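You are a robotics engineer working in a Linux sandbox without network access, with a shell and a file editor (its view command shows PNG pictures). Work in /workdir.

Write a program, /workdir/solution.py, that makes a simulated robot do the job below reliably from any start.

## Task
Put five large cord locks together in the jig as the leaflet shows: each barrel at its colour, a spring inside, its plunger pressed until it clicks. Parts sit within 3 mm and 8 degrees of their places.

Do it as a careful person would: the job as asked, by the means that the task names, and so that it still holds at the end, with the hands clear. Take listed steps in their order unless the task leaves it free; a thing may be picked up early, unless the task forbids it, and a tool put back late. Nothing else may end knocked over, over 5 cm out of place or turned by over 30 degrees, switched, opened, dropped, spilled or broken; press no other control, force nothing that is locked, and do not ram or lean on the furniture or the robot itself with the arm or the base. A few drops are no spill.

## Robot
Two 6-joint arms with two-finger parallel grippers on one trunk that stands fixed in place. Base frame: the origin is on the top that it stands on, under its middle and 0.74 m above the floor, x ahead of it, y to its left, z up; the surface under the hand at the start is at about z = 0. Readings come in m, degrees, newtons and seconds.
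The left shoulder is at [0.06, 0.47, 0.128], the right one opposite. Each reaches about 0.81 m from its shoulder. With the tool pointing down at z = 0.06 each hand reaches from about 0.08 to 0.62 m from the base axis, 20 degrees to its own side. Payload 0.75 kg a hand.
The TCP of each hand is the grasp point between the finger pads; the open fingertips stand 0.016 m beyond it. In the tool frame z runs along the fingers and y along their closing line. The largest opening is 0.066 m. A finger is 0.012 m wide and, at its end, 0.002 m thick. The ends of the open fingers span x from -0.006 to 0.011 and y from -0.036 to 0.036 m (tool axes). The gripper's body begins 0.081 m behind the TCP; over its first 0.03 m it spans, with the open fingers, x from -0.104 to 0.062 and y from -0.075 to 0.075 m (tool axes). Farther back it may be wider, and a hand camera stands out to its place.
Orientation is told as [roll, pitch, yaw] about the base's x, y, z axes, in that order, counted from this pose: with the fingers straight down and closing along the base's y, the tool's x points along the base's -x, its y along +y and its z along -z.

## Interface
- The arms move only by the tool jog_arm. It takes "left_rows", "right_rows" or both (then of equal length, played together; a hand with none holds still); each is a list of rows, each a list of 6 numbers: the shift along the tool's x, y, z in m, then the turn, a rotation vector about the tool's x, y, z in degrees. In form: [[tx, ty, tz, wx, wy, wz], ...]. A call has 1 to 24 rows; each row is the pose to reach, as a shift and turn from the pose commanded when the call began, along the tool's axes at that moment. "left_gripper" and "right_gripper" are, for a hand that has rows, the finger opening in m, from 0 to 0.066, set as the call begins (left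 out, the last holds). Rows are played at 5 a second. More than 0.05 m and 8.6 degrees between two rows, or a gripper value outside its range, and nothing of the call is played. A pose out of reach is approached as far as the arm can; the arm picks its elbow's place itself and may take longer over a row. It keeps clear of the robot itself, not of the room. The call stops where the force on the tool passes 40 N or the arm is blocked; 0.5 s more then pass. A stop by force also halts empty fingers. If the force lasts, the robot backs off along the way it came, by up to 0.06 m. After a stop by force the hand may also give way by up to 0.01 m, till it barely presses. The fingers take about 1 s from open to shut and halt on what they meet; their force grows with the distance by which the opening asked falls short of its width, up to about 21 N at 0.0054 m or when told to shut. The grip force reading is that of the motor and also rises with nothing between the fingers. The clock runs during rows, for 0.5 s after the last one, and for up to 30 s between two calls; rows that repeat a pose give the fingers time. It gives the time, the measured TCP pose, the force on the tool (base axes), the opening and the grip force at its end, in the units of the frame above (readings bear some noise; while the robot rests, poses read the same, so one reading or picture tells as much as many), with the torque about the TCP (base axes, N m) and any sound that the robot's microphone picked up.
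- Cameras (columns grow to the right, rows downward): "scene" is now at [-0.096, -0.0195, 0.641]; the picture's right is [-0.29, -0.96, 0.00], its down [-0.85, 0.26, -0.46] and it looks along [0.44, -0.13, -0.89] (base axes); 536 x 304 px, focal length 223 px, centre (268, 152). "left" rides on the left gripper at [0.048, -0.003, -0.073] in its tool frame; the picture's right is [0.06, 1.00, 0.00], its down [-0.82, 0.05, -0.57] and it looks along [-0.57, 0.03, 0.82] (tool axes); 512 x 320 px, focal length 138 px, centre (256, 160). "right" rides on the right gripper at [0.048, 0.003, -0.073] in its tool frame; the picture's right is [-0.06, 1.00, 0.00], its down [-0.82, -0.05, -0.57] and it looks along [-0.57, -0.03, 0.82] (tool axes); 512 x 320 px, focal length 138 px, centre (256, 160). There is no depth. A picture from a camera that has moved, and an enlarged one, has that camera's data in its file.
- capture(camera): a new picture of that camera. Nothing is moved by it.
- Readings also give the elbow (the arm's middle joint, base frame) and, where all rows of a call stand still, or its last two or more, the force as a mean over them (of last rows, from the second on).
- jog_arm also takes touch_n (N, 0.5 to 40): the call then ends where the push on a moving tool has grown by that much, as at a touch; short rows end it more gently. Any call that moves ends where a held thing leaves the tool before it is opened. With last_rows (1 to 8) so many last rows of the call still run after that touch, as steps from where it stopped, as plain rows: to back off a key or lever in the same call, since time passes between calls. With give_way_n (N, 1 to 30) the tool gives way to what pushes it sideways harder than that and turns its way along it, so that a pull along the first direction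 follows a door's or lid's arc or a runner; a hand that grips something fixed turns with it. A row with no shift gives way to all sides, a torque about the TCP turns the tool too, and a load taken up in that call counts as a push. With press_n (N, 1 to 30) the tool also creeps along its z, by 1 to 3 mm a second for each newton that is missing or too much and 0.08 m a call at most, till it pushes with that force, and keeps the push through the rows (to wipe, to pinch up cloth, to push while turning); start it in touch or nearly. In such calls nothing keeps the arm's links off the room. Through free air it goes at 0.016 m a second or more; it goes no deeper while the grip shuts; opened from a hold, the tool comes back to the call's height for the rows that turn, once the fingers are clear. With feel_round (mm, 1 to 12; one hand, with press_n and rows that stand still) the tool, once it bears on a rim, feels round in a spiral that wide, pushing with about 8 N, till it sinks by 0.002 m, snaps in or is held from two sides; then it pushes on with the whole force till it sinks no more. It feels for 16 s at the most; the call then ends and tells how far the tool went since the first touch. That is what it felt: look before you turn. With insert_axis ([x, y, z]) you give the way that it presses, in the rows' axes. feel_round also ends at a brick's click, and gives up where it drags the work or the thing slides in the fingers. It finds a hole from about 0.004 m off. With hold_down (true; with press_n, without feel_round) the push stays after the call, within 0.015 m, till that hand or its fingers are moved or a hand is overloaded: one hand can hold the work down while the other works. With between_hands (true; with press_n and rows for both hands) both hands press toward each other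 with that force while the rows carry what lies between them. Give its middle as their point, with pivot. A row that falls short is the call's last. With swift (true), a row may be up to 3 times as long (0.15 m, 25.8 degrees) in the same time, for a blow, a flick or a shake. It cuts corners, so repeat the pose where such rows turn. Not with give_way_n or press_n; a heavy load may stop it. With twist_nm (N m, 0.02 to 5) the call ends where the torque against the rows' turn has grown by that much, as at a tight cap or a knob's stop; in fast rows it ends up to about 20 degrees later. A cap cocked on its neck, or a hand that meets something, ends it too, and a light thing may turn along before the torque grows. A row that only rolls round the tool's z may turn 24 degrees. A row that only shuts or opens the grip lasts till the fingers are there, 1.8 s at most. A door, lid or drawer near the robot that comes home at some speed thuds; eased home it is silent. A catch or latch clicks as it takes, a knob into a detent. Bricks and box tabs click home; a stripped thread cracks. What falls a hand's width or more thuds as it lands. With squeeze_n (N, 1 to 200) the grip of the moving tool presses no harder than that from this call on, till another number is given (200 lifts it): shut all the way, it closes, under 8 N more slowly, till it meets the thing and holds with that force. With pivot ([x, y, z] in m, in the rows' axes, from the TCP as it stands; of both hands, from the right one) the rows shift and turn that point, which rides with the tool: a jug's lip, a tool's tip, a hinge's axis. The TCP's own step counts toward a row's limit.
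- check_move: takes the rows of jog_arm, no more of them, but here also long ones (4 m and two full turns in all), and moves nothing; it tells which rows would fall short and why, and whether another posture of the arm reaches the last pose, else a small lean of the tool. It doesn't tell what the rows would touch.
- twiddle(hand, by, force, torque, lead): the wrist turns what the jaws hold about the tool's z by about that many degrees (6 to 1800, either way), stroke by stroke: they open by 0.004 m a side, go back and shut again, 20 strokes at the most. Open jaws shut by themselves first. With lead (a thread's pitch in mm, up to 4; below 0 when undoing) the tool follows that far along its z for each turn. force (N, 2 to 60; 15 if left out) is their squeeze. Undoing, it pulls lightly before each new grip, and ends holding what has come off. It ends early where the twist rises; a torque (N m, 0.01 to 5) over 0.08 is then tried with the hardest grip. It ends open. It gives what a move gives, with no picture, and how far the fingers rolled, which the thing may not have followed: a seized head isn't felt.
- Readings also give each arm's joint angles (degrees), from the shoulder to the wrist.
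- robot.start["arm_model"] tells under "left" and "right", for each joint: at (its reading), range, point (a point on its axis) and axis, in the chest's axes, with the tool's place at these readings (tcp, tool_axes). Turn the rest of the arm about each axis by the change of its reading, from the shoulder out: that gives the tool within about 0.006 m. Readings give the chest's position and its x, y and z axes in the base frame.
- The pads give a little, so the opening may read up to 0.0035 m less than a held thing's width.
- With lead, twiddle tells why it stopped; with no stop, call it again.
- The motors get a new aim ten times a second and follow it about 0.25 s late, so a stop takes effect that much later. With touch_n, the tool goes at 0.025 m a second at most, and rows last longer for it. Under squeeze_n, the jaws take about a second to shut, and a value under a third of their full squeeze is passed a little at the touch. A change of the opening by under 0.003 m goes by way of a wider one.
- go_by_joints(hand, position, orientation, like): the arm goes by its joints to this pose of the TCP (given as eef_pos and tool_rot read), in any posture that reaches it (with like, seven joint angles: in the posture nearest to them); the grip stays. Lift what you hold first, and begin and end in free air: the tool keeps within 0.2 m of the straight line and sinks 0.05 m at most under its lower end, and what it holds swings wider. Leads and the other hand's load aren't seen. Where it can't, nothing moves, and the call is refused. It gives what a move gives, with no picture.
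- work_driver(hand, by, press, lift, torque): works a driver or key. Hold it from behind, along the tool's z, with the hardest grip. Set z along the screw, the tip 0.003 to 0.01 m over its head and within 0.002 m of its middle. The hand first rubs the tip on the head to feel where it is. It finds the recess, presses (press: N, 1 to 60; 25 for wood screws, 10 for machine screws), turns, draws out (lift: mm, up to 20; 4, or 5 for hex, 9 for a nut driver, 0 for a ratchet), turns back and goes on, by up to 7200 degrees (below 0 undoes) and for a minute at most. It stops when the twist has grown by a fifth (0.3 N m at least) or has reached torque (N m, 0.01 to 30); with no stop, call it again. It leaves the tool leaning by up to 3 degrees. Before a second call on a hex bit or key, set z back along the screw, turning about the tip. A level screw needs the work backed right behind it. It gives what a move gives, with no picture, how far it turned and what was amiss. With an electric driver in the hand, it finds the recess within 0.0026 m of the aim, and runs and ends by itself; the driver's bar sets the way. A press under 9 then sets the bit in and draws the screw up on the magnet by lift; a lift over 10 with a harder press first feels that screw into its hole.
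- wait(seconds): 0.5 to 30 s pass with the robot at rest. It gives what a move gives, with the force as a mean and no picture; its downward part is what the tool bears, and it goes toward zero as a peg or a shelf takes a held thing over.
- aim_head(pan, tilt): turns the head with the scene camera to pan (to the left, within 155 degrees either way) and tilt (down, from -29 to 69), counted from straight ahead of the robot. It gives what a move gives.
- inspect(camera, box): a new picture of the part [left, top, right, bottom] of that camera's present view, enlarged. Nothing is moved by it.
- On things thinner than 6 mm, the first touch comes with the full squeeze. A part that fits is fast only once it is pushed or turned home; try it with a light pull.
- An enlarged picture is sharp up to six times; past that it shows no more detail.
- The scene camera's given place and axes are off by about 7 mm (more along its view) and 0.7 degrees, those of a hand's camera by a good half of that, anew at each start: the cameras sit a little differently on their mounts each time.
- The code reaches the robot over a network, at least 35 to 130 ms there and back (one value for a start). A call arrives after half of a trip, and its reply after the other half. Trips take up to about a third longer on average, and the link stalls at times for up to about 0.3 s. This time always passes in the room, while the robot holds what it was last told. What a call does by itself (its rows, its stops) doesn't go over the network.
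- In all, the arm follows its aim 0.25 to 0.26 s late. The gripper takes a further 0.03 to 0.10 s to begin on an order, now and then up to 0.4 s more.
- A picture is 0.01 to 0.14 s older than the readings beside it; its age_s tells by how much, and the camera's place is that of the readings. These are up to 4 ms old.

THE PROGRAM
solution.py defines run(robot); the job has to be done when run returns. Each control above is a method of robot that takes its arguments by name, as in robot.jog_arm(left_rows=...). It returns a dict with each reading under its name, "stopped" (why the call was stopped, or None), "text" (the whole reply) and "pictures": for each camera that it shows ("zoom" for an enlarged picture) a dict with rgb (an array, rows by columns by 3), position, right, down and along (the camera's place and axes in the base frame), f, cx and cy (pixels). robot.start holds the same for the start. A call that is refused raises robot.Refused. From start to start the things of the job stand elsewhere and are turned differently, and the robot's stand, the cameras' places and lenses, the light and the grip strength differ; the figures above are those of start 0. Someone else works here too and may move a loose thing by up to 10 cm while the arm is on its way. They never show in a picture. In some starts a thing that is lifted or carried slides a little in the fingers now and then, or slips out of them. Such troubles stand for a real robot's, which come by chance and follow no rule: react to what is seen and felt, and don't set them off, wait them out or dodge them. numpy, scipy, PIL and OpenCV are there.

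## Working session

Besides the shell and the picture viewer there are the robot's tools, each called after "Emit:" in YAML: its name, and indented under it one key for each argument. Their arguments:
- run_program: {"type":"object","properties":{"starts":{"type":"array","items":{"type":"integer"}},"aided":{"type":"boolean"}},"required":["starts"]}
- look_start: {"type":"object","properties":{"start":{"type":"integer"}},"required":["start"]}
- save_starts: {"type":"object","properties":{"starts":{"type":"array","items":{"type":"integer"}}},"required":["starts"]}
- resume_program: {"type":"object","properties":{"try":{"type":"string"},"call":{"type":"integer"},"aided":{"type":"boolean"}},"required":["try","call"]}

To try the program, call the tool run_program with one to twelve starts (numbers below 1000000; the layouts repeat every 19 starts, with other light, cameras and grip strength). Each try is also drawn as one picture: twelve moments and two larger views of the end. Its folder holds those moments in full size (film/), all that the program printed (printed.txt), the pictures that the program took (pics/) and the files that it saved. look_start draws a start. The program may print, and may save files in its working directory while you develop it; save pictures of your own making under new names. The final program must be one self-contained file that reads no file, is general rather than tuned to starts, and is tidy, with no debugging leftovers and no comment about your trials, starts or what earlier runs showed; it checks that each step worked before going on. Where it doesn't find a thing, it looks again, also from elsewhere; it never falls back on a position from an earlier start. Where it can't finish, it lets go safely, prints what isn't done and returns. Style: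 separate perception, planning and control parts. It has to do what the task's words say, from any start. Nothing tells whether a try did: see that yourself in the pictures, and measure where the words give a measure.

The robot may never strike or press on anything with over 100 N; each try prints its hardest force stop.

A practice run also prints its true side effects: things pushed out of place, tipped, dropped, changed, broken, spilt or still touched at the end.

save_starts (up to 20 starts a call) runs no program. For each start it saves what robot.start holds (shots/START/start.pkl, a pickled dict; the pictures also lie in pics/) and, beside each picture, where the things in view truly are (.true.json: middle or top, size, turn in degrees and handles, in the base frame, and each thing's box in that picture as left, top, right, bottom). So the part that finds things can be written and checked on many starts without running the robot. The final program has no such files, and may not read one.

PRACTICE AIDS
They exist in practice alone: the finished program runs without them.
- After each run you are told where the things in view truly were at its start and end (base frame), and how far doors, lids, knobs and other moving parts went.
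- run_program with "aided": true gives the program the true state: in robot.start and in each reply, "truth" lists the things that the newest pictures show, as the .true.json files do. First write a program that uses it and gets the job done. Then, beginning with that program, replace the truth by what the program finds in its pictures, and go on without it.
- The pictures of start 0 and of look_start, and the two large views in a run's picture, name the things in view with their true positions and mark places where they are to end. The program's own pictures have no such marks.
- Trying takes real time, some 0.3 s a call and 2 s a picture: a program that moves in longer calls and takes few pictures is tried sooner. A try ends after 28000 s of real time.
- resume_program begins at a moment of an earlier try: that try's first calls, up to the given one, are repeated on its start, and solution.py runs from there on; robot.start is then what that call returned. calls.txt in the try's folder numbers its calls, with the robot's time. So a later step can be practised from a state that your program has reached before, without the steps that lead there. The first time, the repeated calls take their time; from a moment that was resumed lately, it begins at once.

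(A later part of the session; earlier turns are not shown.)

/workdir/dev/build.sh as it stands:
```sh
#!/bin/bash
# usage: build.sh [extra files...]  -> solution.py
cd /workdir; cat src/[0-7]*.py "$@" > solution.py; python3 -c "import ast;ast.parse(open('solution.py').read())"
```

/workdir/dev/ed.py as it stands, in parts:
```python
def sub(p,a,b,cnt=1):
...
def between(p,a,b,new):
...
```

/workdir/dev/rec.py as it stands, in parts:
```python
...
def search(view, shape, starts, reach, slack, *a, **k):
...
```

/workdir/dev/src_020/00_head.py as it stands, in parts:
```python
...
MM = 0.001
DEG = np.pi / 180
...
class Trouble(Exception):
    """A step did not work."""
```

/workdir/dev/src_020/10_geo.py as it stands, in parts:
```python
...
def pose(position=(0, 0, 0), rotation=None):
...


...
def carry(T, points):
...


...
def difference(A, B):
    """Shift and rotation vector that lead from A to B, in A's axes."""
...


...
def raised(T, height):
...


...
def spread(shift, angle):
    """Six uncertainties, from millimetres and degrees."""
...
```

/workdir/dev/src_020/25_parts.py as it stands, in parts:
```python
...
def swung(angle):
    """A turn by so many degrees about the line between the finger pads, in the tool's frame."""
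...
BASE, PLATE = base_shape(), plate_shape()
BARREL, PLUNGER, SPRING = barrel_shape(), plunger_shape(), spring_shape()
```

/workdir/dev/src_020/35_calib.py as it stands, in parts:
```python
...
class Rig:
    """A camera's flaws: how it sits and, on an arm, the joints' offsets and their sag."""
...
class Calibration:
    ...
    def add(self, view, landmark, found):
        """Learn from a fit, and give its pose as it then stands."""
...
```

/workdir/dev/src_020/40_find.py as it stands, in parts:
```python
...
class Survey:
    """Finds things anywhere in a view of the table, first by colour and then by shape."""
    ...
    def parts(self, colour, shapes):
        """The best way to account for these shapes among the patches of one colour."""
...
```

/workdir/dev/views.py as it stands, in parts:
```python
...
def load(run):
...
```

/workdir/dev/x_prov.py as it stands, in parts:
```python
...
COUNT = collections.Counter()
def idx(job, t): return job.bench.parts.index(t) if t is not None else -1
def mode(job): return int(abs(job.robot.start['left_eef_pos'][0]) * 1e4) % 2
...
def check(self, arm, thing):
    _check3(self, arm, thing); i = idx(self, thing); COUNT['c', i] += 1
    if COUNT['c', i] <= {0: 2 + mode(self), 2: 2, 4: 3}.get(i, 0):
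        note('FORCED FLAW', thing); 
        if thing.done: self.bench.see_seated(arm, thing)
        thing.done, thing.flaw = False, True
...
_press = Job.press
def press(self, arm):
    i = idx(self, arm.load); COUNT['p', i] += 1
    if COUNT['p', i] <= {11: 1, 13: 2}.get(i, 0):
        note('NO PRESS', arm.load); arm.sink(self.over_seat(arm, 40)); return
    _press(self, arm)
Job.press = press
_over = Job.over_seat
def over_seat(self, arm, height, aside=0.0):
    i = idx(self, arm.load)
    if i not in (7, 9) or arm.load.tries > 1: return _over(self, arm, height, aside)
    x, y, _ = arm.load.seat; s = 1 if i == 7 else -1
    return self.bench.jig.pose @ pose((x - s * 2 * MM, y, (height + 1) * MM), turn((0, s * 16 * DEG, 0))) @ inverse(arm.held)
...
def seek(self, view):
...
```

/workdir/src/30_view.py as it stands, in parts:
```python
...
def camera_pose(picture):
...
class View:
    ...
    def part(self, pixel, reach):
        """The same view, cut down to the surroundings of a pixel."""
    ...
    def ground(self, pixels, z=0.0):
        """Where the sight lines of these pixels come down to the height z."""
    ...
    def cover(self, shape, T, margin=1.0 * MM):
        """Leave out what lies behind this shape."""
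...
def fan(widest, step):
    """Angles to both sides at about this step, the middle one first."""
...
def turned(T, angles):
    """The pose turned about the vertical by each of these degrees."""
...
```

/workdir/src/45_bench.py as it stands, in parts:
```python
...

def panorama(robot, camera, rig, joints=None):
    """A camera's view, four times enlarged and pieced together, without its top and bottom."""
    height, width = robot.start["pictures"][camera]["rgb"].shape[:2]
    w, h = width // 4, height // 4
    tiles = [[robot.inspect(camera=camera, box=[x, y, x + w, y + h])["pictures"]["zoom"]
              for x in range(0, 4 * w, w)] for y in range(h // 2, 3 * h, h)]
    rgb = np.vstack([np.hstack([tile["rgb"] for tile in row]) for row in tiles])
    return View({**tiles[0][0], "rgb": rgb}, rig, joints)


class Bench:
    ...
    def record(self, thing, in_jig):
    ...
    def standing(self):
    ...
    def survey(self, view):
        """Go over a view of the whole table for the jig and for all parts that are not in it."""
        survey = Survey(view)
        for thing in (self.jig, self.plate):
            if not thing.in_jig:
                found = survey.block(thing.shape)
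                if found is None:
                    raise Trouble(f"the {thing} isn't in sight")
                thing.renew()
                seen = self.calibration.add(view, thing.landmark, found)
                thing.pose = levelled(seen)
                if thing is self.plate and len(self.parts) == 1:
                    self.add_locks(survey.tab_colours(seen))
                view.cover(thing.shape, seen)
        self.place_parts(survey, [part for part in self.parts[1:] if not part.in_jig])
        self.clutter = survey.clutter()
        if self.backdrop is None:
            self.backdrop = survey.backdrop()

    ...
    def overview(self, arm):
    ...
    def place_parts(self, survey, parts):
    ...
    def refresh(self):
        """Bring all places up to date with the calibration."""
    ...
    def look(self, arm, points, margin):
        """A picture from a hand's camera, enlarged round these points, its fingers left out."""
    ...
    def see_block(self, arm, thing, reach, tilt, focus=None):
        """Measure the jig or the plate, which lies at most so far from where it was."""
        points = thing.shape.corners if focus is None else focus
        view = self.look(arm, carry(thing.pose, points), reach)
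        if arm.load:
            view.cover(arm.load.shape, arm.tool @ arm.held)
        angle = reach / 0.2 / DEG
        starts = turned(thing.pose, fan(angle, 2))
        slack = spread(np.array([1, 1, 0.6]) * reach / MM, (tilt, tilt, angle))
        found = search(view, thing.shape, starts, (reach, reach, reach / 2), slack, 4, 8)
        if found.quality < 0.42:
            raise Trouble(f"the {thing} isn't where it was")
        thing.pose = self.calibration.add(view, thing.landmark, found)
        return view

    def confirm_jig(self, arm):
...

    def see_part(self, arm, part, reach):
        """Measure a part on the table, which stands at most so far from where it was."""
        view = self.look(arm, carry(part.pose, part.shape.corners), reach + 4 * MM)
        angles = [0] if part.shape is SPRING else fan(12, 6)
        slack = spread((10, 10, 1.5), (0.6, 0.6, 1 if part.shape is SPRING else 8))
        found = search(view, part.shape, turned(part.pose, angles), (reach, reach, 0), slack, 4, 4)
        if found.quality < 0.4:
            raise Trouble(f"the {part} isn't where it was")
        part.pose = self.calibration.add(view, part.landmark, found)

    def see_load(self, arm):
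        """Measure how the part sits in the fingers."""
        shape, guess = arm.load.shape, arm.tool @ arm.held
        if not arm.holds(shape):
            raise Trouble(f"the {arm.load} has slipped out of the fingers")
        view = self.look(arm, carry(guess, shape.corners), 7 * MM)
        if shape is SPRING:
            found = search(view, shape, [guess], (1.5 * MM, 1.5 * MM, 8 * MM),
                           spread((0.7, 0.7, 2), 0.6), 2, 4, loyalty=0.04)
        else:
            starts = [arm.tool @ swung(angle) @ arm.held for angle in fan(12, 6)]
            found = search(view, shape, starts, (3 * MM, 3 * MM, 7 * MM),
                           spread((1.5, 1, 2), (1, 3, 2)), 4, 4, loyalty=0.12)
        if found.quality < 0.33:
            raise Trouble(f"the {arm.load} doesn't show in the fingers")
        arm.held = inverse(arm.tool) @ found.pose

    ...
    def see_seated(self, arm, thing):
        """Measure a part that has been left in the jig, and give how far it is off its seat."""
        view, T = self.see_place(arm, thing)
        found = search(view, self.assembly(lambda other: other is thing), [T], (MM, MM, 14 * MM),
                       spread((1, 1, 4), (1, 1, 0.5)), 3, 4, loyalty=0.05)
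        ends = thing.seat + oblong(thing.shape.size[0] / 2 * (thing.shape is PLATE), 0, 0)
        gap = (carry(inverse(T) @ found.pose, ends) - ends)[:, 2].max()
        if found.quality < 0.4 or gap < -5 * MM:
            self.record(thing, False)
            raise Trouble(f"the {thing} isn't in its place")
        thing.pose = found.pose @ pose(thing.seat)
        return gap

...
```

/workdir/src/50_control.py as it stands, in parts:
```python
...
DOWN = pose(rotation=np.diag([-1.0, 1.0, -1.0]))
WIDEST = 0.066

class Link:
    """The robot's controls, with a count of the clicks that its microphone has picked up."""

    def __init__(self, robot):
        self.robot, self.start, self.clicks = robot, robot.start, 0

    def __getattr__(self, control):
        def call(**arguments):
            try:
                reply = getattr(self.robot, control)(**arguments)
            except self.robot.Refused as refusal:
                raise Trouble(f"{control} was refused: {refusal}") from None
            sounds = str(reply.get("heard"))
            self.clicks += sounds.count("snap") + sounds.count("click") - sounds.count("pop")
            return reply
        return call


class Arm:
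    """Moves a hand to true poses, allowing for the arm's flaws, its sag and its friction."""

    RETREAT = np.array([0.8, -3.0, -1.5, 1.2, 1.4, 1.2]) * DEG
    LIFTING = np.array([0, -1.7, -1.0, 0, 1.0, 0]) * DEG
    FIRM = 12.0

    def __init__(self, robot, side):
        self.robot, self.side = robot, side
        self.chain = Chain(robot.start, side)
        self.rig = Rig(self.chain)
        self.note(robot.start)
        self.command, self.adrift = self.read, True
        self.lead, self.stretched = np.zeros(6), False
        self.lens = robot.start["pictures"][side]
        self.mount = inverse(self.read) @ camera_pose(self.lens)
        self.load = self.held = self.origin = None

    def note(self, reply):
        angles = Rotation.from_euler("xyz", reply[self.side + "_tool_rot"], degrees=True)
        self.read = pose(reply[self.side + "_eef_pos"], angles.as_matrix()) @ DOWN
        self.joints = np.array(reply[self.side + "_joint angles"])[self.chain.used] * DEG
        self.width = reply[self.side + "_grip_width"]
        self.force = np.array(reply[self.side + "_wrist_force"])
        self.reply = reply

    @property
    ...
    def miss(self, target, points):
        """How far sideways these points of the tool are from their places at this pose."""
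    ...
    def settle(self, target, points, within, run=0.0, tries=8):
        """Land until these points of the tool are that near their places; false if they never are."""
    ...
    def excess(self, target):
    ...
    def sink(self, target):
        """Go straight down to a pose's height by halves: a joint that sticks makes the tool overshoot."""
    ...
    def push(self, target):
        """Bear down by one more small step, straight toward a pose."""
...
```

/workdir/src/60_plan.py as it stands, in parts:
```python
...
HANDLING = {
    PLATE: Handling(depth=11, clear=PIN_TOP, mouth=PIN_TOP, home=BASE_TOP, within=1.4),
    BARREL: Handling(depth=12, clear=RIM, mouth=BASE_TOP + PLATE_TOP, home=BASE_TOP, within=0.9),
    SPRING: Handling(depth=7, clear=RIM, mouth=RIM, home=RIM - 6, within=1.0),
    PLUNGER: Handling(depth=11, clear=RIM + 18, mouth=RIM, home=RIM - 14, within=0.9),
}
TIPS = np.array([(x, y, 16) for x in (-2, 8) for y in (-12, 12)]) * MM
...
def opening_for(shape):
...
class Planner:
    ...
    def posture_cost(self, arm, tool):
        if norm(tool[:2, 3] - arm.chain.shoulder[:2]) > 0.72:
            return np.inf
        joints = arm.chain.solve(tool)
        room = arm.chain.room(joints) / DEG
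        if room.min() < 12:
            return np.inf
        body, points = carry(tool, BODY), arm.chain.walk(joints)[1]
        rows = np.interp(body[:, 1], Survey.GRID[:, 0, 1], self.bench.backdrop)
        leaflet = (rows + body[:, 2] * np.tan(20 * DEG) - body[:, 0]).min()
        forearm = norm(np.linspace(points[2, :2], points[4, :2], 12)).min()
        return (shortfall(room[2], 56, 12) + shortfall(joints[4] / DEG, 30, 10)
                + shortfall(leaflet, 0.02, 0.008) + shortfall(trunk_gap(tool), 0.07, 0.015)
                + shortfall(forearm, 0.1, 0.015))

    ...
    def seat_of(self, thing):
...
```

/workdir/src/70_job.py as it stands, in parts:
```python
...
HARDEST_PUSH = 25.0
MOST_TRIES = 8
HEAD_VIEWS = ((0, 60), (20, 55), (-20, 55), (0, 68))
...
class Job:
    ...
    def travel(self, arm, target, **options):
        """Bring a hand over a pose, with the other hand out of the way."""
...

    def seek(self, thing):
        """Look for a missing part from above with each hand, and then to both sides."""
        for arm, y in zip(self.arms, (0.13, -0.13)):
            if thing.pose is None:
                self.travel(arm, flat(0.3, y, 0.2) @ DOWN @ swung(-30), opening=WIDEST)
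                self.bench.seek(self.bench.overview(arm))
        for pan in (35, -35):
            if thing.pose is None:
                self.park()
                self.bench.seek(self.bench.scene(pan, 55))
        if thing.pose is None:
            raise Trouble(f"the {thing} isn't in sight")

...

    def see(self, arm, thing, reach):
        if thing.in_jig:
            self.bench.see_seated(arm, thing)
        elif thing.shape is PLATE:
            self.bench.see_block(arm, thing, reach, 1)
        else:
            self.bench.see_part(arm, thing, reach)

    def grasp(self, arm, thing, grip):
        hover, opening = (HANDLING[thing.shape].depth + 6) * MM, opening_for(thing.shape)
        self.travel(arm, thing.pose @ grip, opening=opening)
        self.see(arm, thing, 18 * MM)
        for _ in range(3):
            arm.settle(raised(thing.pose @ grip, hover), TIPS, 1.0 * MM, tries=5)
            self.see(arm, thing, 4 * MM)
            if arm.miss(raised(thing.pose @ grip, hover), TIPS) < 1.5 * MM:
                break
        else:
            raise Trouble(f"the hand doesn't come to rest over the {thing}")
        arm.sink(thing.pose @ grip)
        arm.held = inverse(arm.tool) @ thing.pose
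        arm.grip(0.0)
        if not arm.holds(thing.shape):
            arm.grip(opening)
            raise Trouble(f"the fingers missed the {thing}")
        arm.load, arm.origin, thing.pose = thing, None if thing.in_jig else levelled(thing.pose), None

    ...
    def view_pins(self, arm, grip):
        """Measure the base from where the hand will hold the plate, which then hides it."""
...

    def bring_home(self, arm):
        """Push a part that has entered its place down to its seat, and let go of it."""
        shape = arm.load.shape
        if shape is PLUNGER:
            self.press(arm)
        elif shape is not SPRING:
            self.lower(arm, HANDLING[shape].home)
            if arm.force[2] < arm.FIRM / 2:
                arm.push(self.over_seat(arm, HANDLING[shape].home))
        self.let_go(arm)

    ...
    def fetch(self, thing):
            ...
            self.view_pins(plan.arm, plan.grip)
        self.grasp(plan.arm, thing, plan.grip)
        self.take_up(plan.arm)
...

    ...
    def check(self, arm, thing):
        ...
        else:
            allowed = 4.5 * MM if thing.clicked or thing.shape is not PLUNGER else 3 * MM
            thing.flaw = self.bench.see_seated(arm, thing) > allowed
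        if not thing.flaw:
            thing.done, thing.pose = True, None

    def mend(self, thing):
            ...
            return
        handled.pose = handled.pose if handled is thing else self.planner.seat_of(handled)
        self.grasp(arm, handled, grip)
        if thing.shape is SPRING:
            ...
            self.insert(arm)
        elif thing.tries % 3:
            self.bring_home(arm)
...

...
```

View /workdir/dev/m.png

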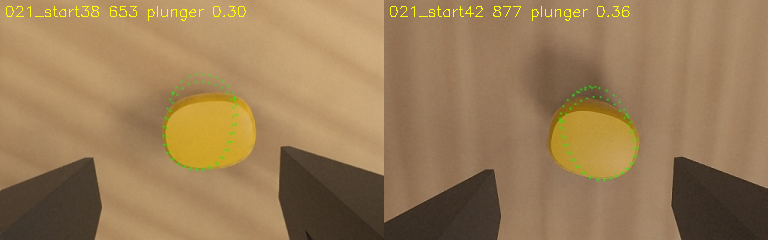

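```bash
cd /workdir && cat > /tmp/e.py <<'E'
exec(open('/workdir/dev/ed.py').read())
# clicks belong to what the hand holds
between('50_control.py','class Link:','class Arm:','''class Link:
    """The robot's controls; a call that is refused counts as a step that did not work."""

    def __init__(self, robot):
        self.robot, self.start = robot, robot.start

    def __getattr__(self, control):
        def call(**arguments):
            try:
                return getattr(self.robot, control)(**arguments)
            except self.robot.Refused as refusal:
                raise Trouble(f"{control} was refused: {refusal}") from None
        return call


''')
sub('50_control.py','''        self.rig = Rig(self.chain)
        self.note(robot.start)''','''        self.rig = Rig(self.chain)
        self.load = self.held = self.origin = None
        self.note(robot.start)''')
sub('50_control.py','''camera_pose(self.lens)
        self.load = self.held = self.origin = None
''','''camera_pose(self.lens)
''')
sub('50_control.py','''        self.reply = reply
''','''        self.reply, sounds = reply, str(reply.get("heard"))
        if self.load and ("snap" in sounds or "click" in sounds or "pop" in sounds):
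            self.load.clicked = "pop" not in sounds
''')
between('70_job.py','    def press(self, arm):','    def bring_home','''    def press(self, arm):
        """Push a plunger down in small steps until it has clicked, or the push is as hard as may be."""
        target = self.over_seat(arm, HANDLING[PLUNGER].home)
        arm.sink(raised(target, 2 * MM))
        for _ in range(12):
            clicked = arm.load.clicked
            arm.push(target)
            if clicked or arm.force[2] > HARDEST_PUSH or arm.excess(target) < -12 * MM:
                break

''')
sub('70_job.py','''            allowed = 4.5 * MM if thing.clicked or thing.shape is not PLUNGER else 3 * MM
            thing.flaw = self.bench.see_seated(arm, thing) > allowed
''','''            proud = self.bench.see_seated(arm, thing) > 4.5 * MM
            thing.flaw = proud or (thing.shape is PLUNGER and not thing.clicked)
''')
sub('70_job.py','''        handled.pose = handled.pose if handled is thing else self.planner.seat_of(handled)
        self.grasp(arm, handled, grip)''','''        if handled is not thing:
            self.travel(arm, self.planner.seat_of(handled) @ grip)
            self.bench.see_seated(arm, handled)
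        self.grasp(arm, handled, grip)''')
sub('70_job.py','elif thing.tries % 3:','elif thing.tries % 3 or thing.shape is PLATE or thing.clicked:')
between('70_job.py','    def see(self, arm, thing, reach):','        arm.sink(thing.pose @ grip)','''    def reach_for(self, thing):
        """Choose a grip and bring that hand over the part; choose anew if it is turned otherwise."""
        for _ in range(3):
            self.bench.refresh()
            plan = self.planner.plan(thing)
            thing.pose = plan.start
            if thing.shape is PLATE and plan.spot is None:
                self.view_pins(plan.arm, plan.grip)
            self.travel(plan.arm, thing.pose @ plan.grip, opening=opening_for(thing.shape))
            self.bench.see_loose(plan.arm, thing, 18 * MM)
            if abs(difference(plan.start, thing.pose)[5]) < 15 * DEG:
                return plan
        raise Trouble(f"it isn't clear how the {thing} is turned")

    def grasp(self, arm, thing, grip):
        hover, opening = (HANDLING[thing.shape].depth + 6) * MM, opening_for(thing.shape)
        for _ in range(3):
            arm.settle(raised(thing.pose @ grip, hover), TIPS, 1.0 * MM, tries=5)
            if not thing.in_jig:
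                self.bench.see_loose(arm, thing, 4 * MM)
            if arm.miss(raised(thing.pose @ grip, hover), TIPS) < 1.5 * MM:
                break
        else:
            raise Trouble(f"the hand doesn't come to rest over the {thing}")
''')
between('70_job.py','        if thing.pose is None:\n            self.seek(thing)\n        self.bench.refresh()','        self.grasp(plan.arm','''        if thing.shape is not PLATE and (thing.pose is None or thing.tries % 3 == 0):
            self.seek(thing)
        plan = self.reach_for(thing)
''')
between('70_job.py','    def seek(self, thing):','        for pan in','''    def seek(self, thing):
        """Look for a part from elsewhere: from above with each hand, and then to both sides."""
        thing.pose = None
        for arm, lean in itertools.product(self.arms, (20, -5)):
            aside = 0.15 * np.sign(arm.chain.shoulder[1])
            tool = pose(self.bench.jig.pose[:3, 3] + (0.03, aside, 0.25)) @ DOWN @ swung(lean)
            if thing.pose is None and self.planner.posture_cost(arm, tool) < 4:
                self.travel(arm, tool, opening=WIDEST)
                self.bench.seek(self.bench.overview(arm))
''')
between('45_bench.py','    def see_part(self, arm, part, reach):','    def see_load','''    def see_loose(self, arm, part, reach):
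        """Measure a part on the table, which stands at most so far from where it was."""
        if part.shape is PLATE:
            return self.see_block(arm, part, reach, 1)
        view = self.look(arm, carry(part.pose, part.shape.corners), reach + 4 * MM)
        angles = [0] if part.shape is SPRING else fan(84 if reach > 10 * MM else 12, 6)
        slack = spread((10, 10, 1.5), (0.6, 0.6, 1 if part.shape is SPRING else 8))
        found = search(view, part.shape, turned(part.pose, angles), (reach, reach, 0), slack, 4, 4)
        if found.quality < 0.4:
            raise Trouble(f"the {part} isn't where it was")
        part.pose = self.calibration.add(view, part.landmark, found)

''')
sub('45_bench.py','''        thing.pose = self.calibration.add(view, thing.landmark, found)
        return view
''','''        thing.pose = self.calibration.add(view, thing.landmark, found)
''')
sub('45_bench.py','''            self.record(thing, False)
            raise Trouble(f"the {thing} isn't in its place")''','''            self.record(thing, thing.shape is PLATE or thing.clicked)
            raise Trouble(f"the {thing} doesn't show in its place")''')
sub('45_bench.py','''def panorama(robot, camera, rig, joints=None):
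    """A camera's view, four times enlarged and pieced together, without its top and bottom."""''','''def panorama(robot, camera, rig, joints=None):
    """Three quarters of a camera's view, enlarged and pieced together; of a hand's, the upper ones."""''')
sub('45_bench.py','''    w, h = width // 4, height // 4
''','''    w, h = width // 4, height // 4
    top = h // 2 if joints is None else 0
''')
sub('45_bench.py','for y in range(h // 2, 3 * h, h)]','for y in range(top, 3 * h, h)]')
sub('45_bench.py','''        survey = Survey(view)
        for thing in self.standing():
            view.cover(thing.shape, thing.pose, 4 * MM)
        self.place_parts(survey, [part for part in self.parts[1:] if not part.in_jig and part.pose is None])
''','''        pixels = np.stack(np.meshgrid(*map(np.arange, view.size)), -1)
        view.covered[self.room_ahead(view.ground(pixels)) < 0] = 1
        for thing in self.standing():
            view.cover(thing.shape, thing.pose, 4 * MM)
        self.place_parts(Survey(view), [p for p in self.parts[1:] if not p.in_jig and p.pose is None])

    def room_ahead(self, points):
        """How far these points are in front of the leaflet or the wall."""
        return np.interp(points[..., 1], Survey.GRID[:, 0, 1], self.backdrop) - points[..., 0]
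''')
sub('60_plan.py','''        rows = np.interp(body[:, 1], Survey.GRID[:, 0, 1], self.bench.backdrop)
        leaflet = (rows + body[:, 2] * np.tan(20 * DEG) - body[:, 0]).min()
''','''        leaflet = (self.bench.room_ahead(body) + body[:, 2] * np.tan(20 * DEG)).min()
''')
sub('70_job.py','MOST_TRIES = 8','MOST_TRIES = 10')
E
python3 /tmp/e.py && grep -n "see_part\|self.see(\|clicks" src/*.py; sed -i 's/{0: 2 + mode(self), 2: 2, 4: 3}/{0: 3, 4: 2}/; s/arm.load.tries > 1: return/arm.load.tries > 0: return/' dev/x_prov.py && dev/build.sh dev/rec.py dev/x_full.py dev/x_prov.py && python3 dev/fake.py | tail -3
```

```text
Again: the base isn't where it was.
Again: the base isn't where it was.
Again: the base isn't where it was.
end
```

```bash
cd /workdir && python3 - <<'E'
s=open('dev/x_prov.py').read()
s=s.replace("def idx(job, t): return job.bench.parts.index(t) if t is not None else -1","def idx(job, t): return job.bench.parts.index(t) if t is not None and int(abs(job.robot.start['left_eef_pos'][0]) * 1e4) % 3 == 0 else -1")
open('dev/x_prov.py','w').write(s)
E
dev/build.sh dev/rec.py dev/x_full.py dev/x_prov.py
```

```text
(no output)
```

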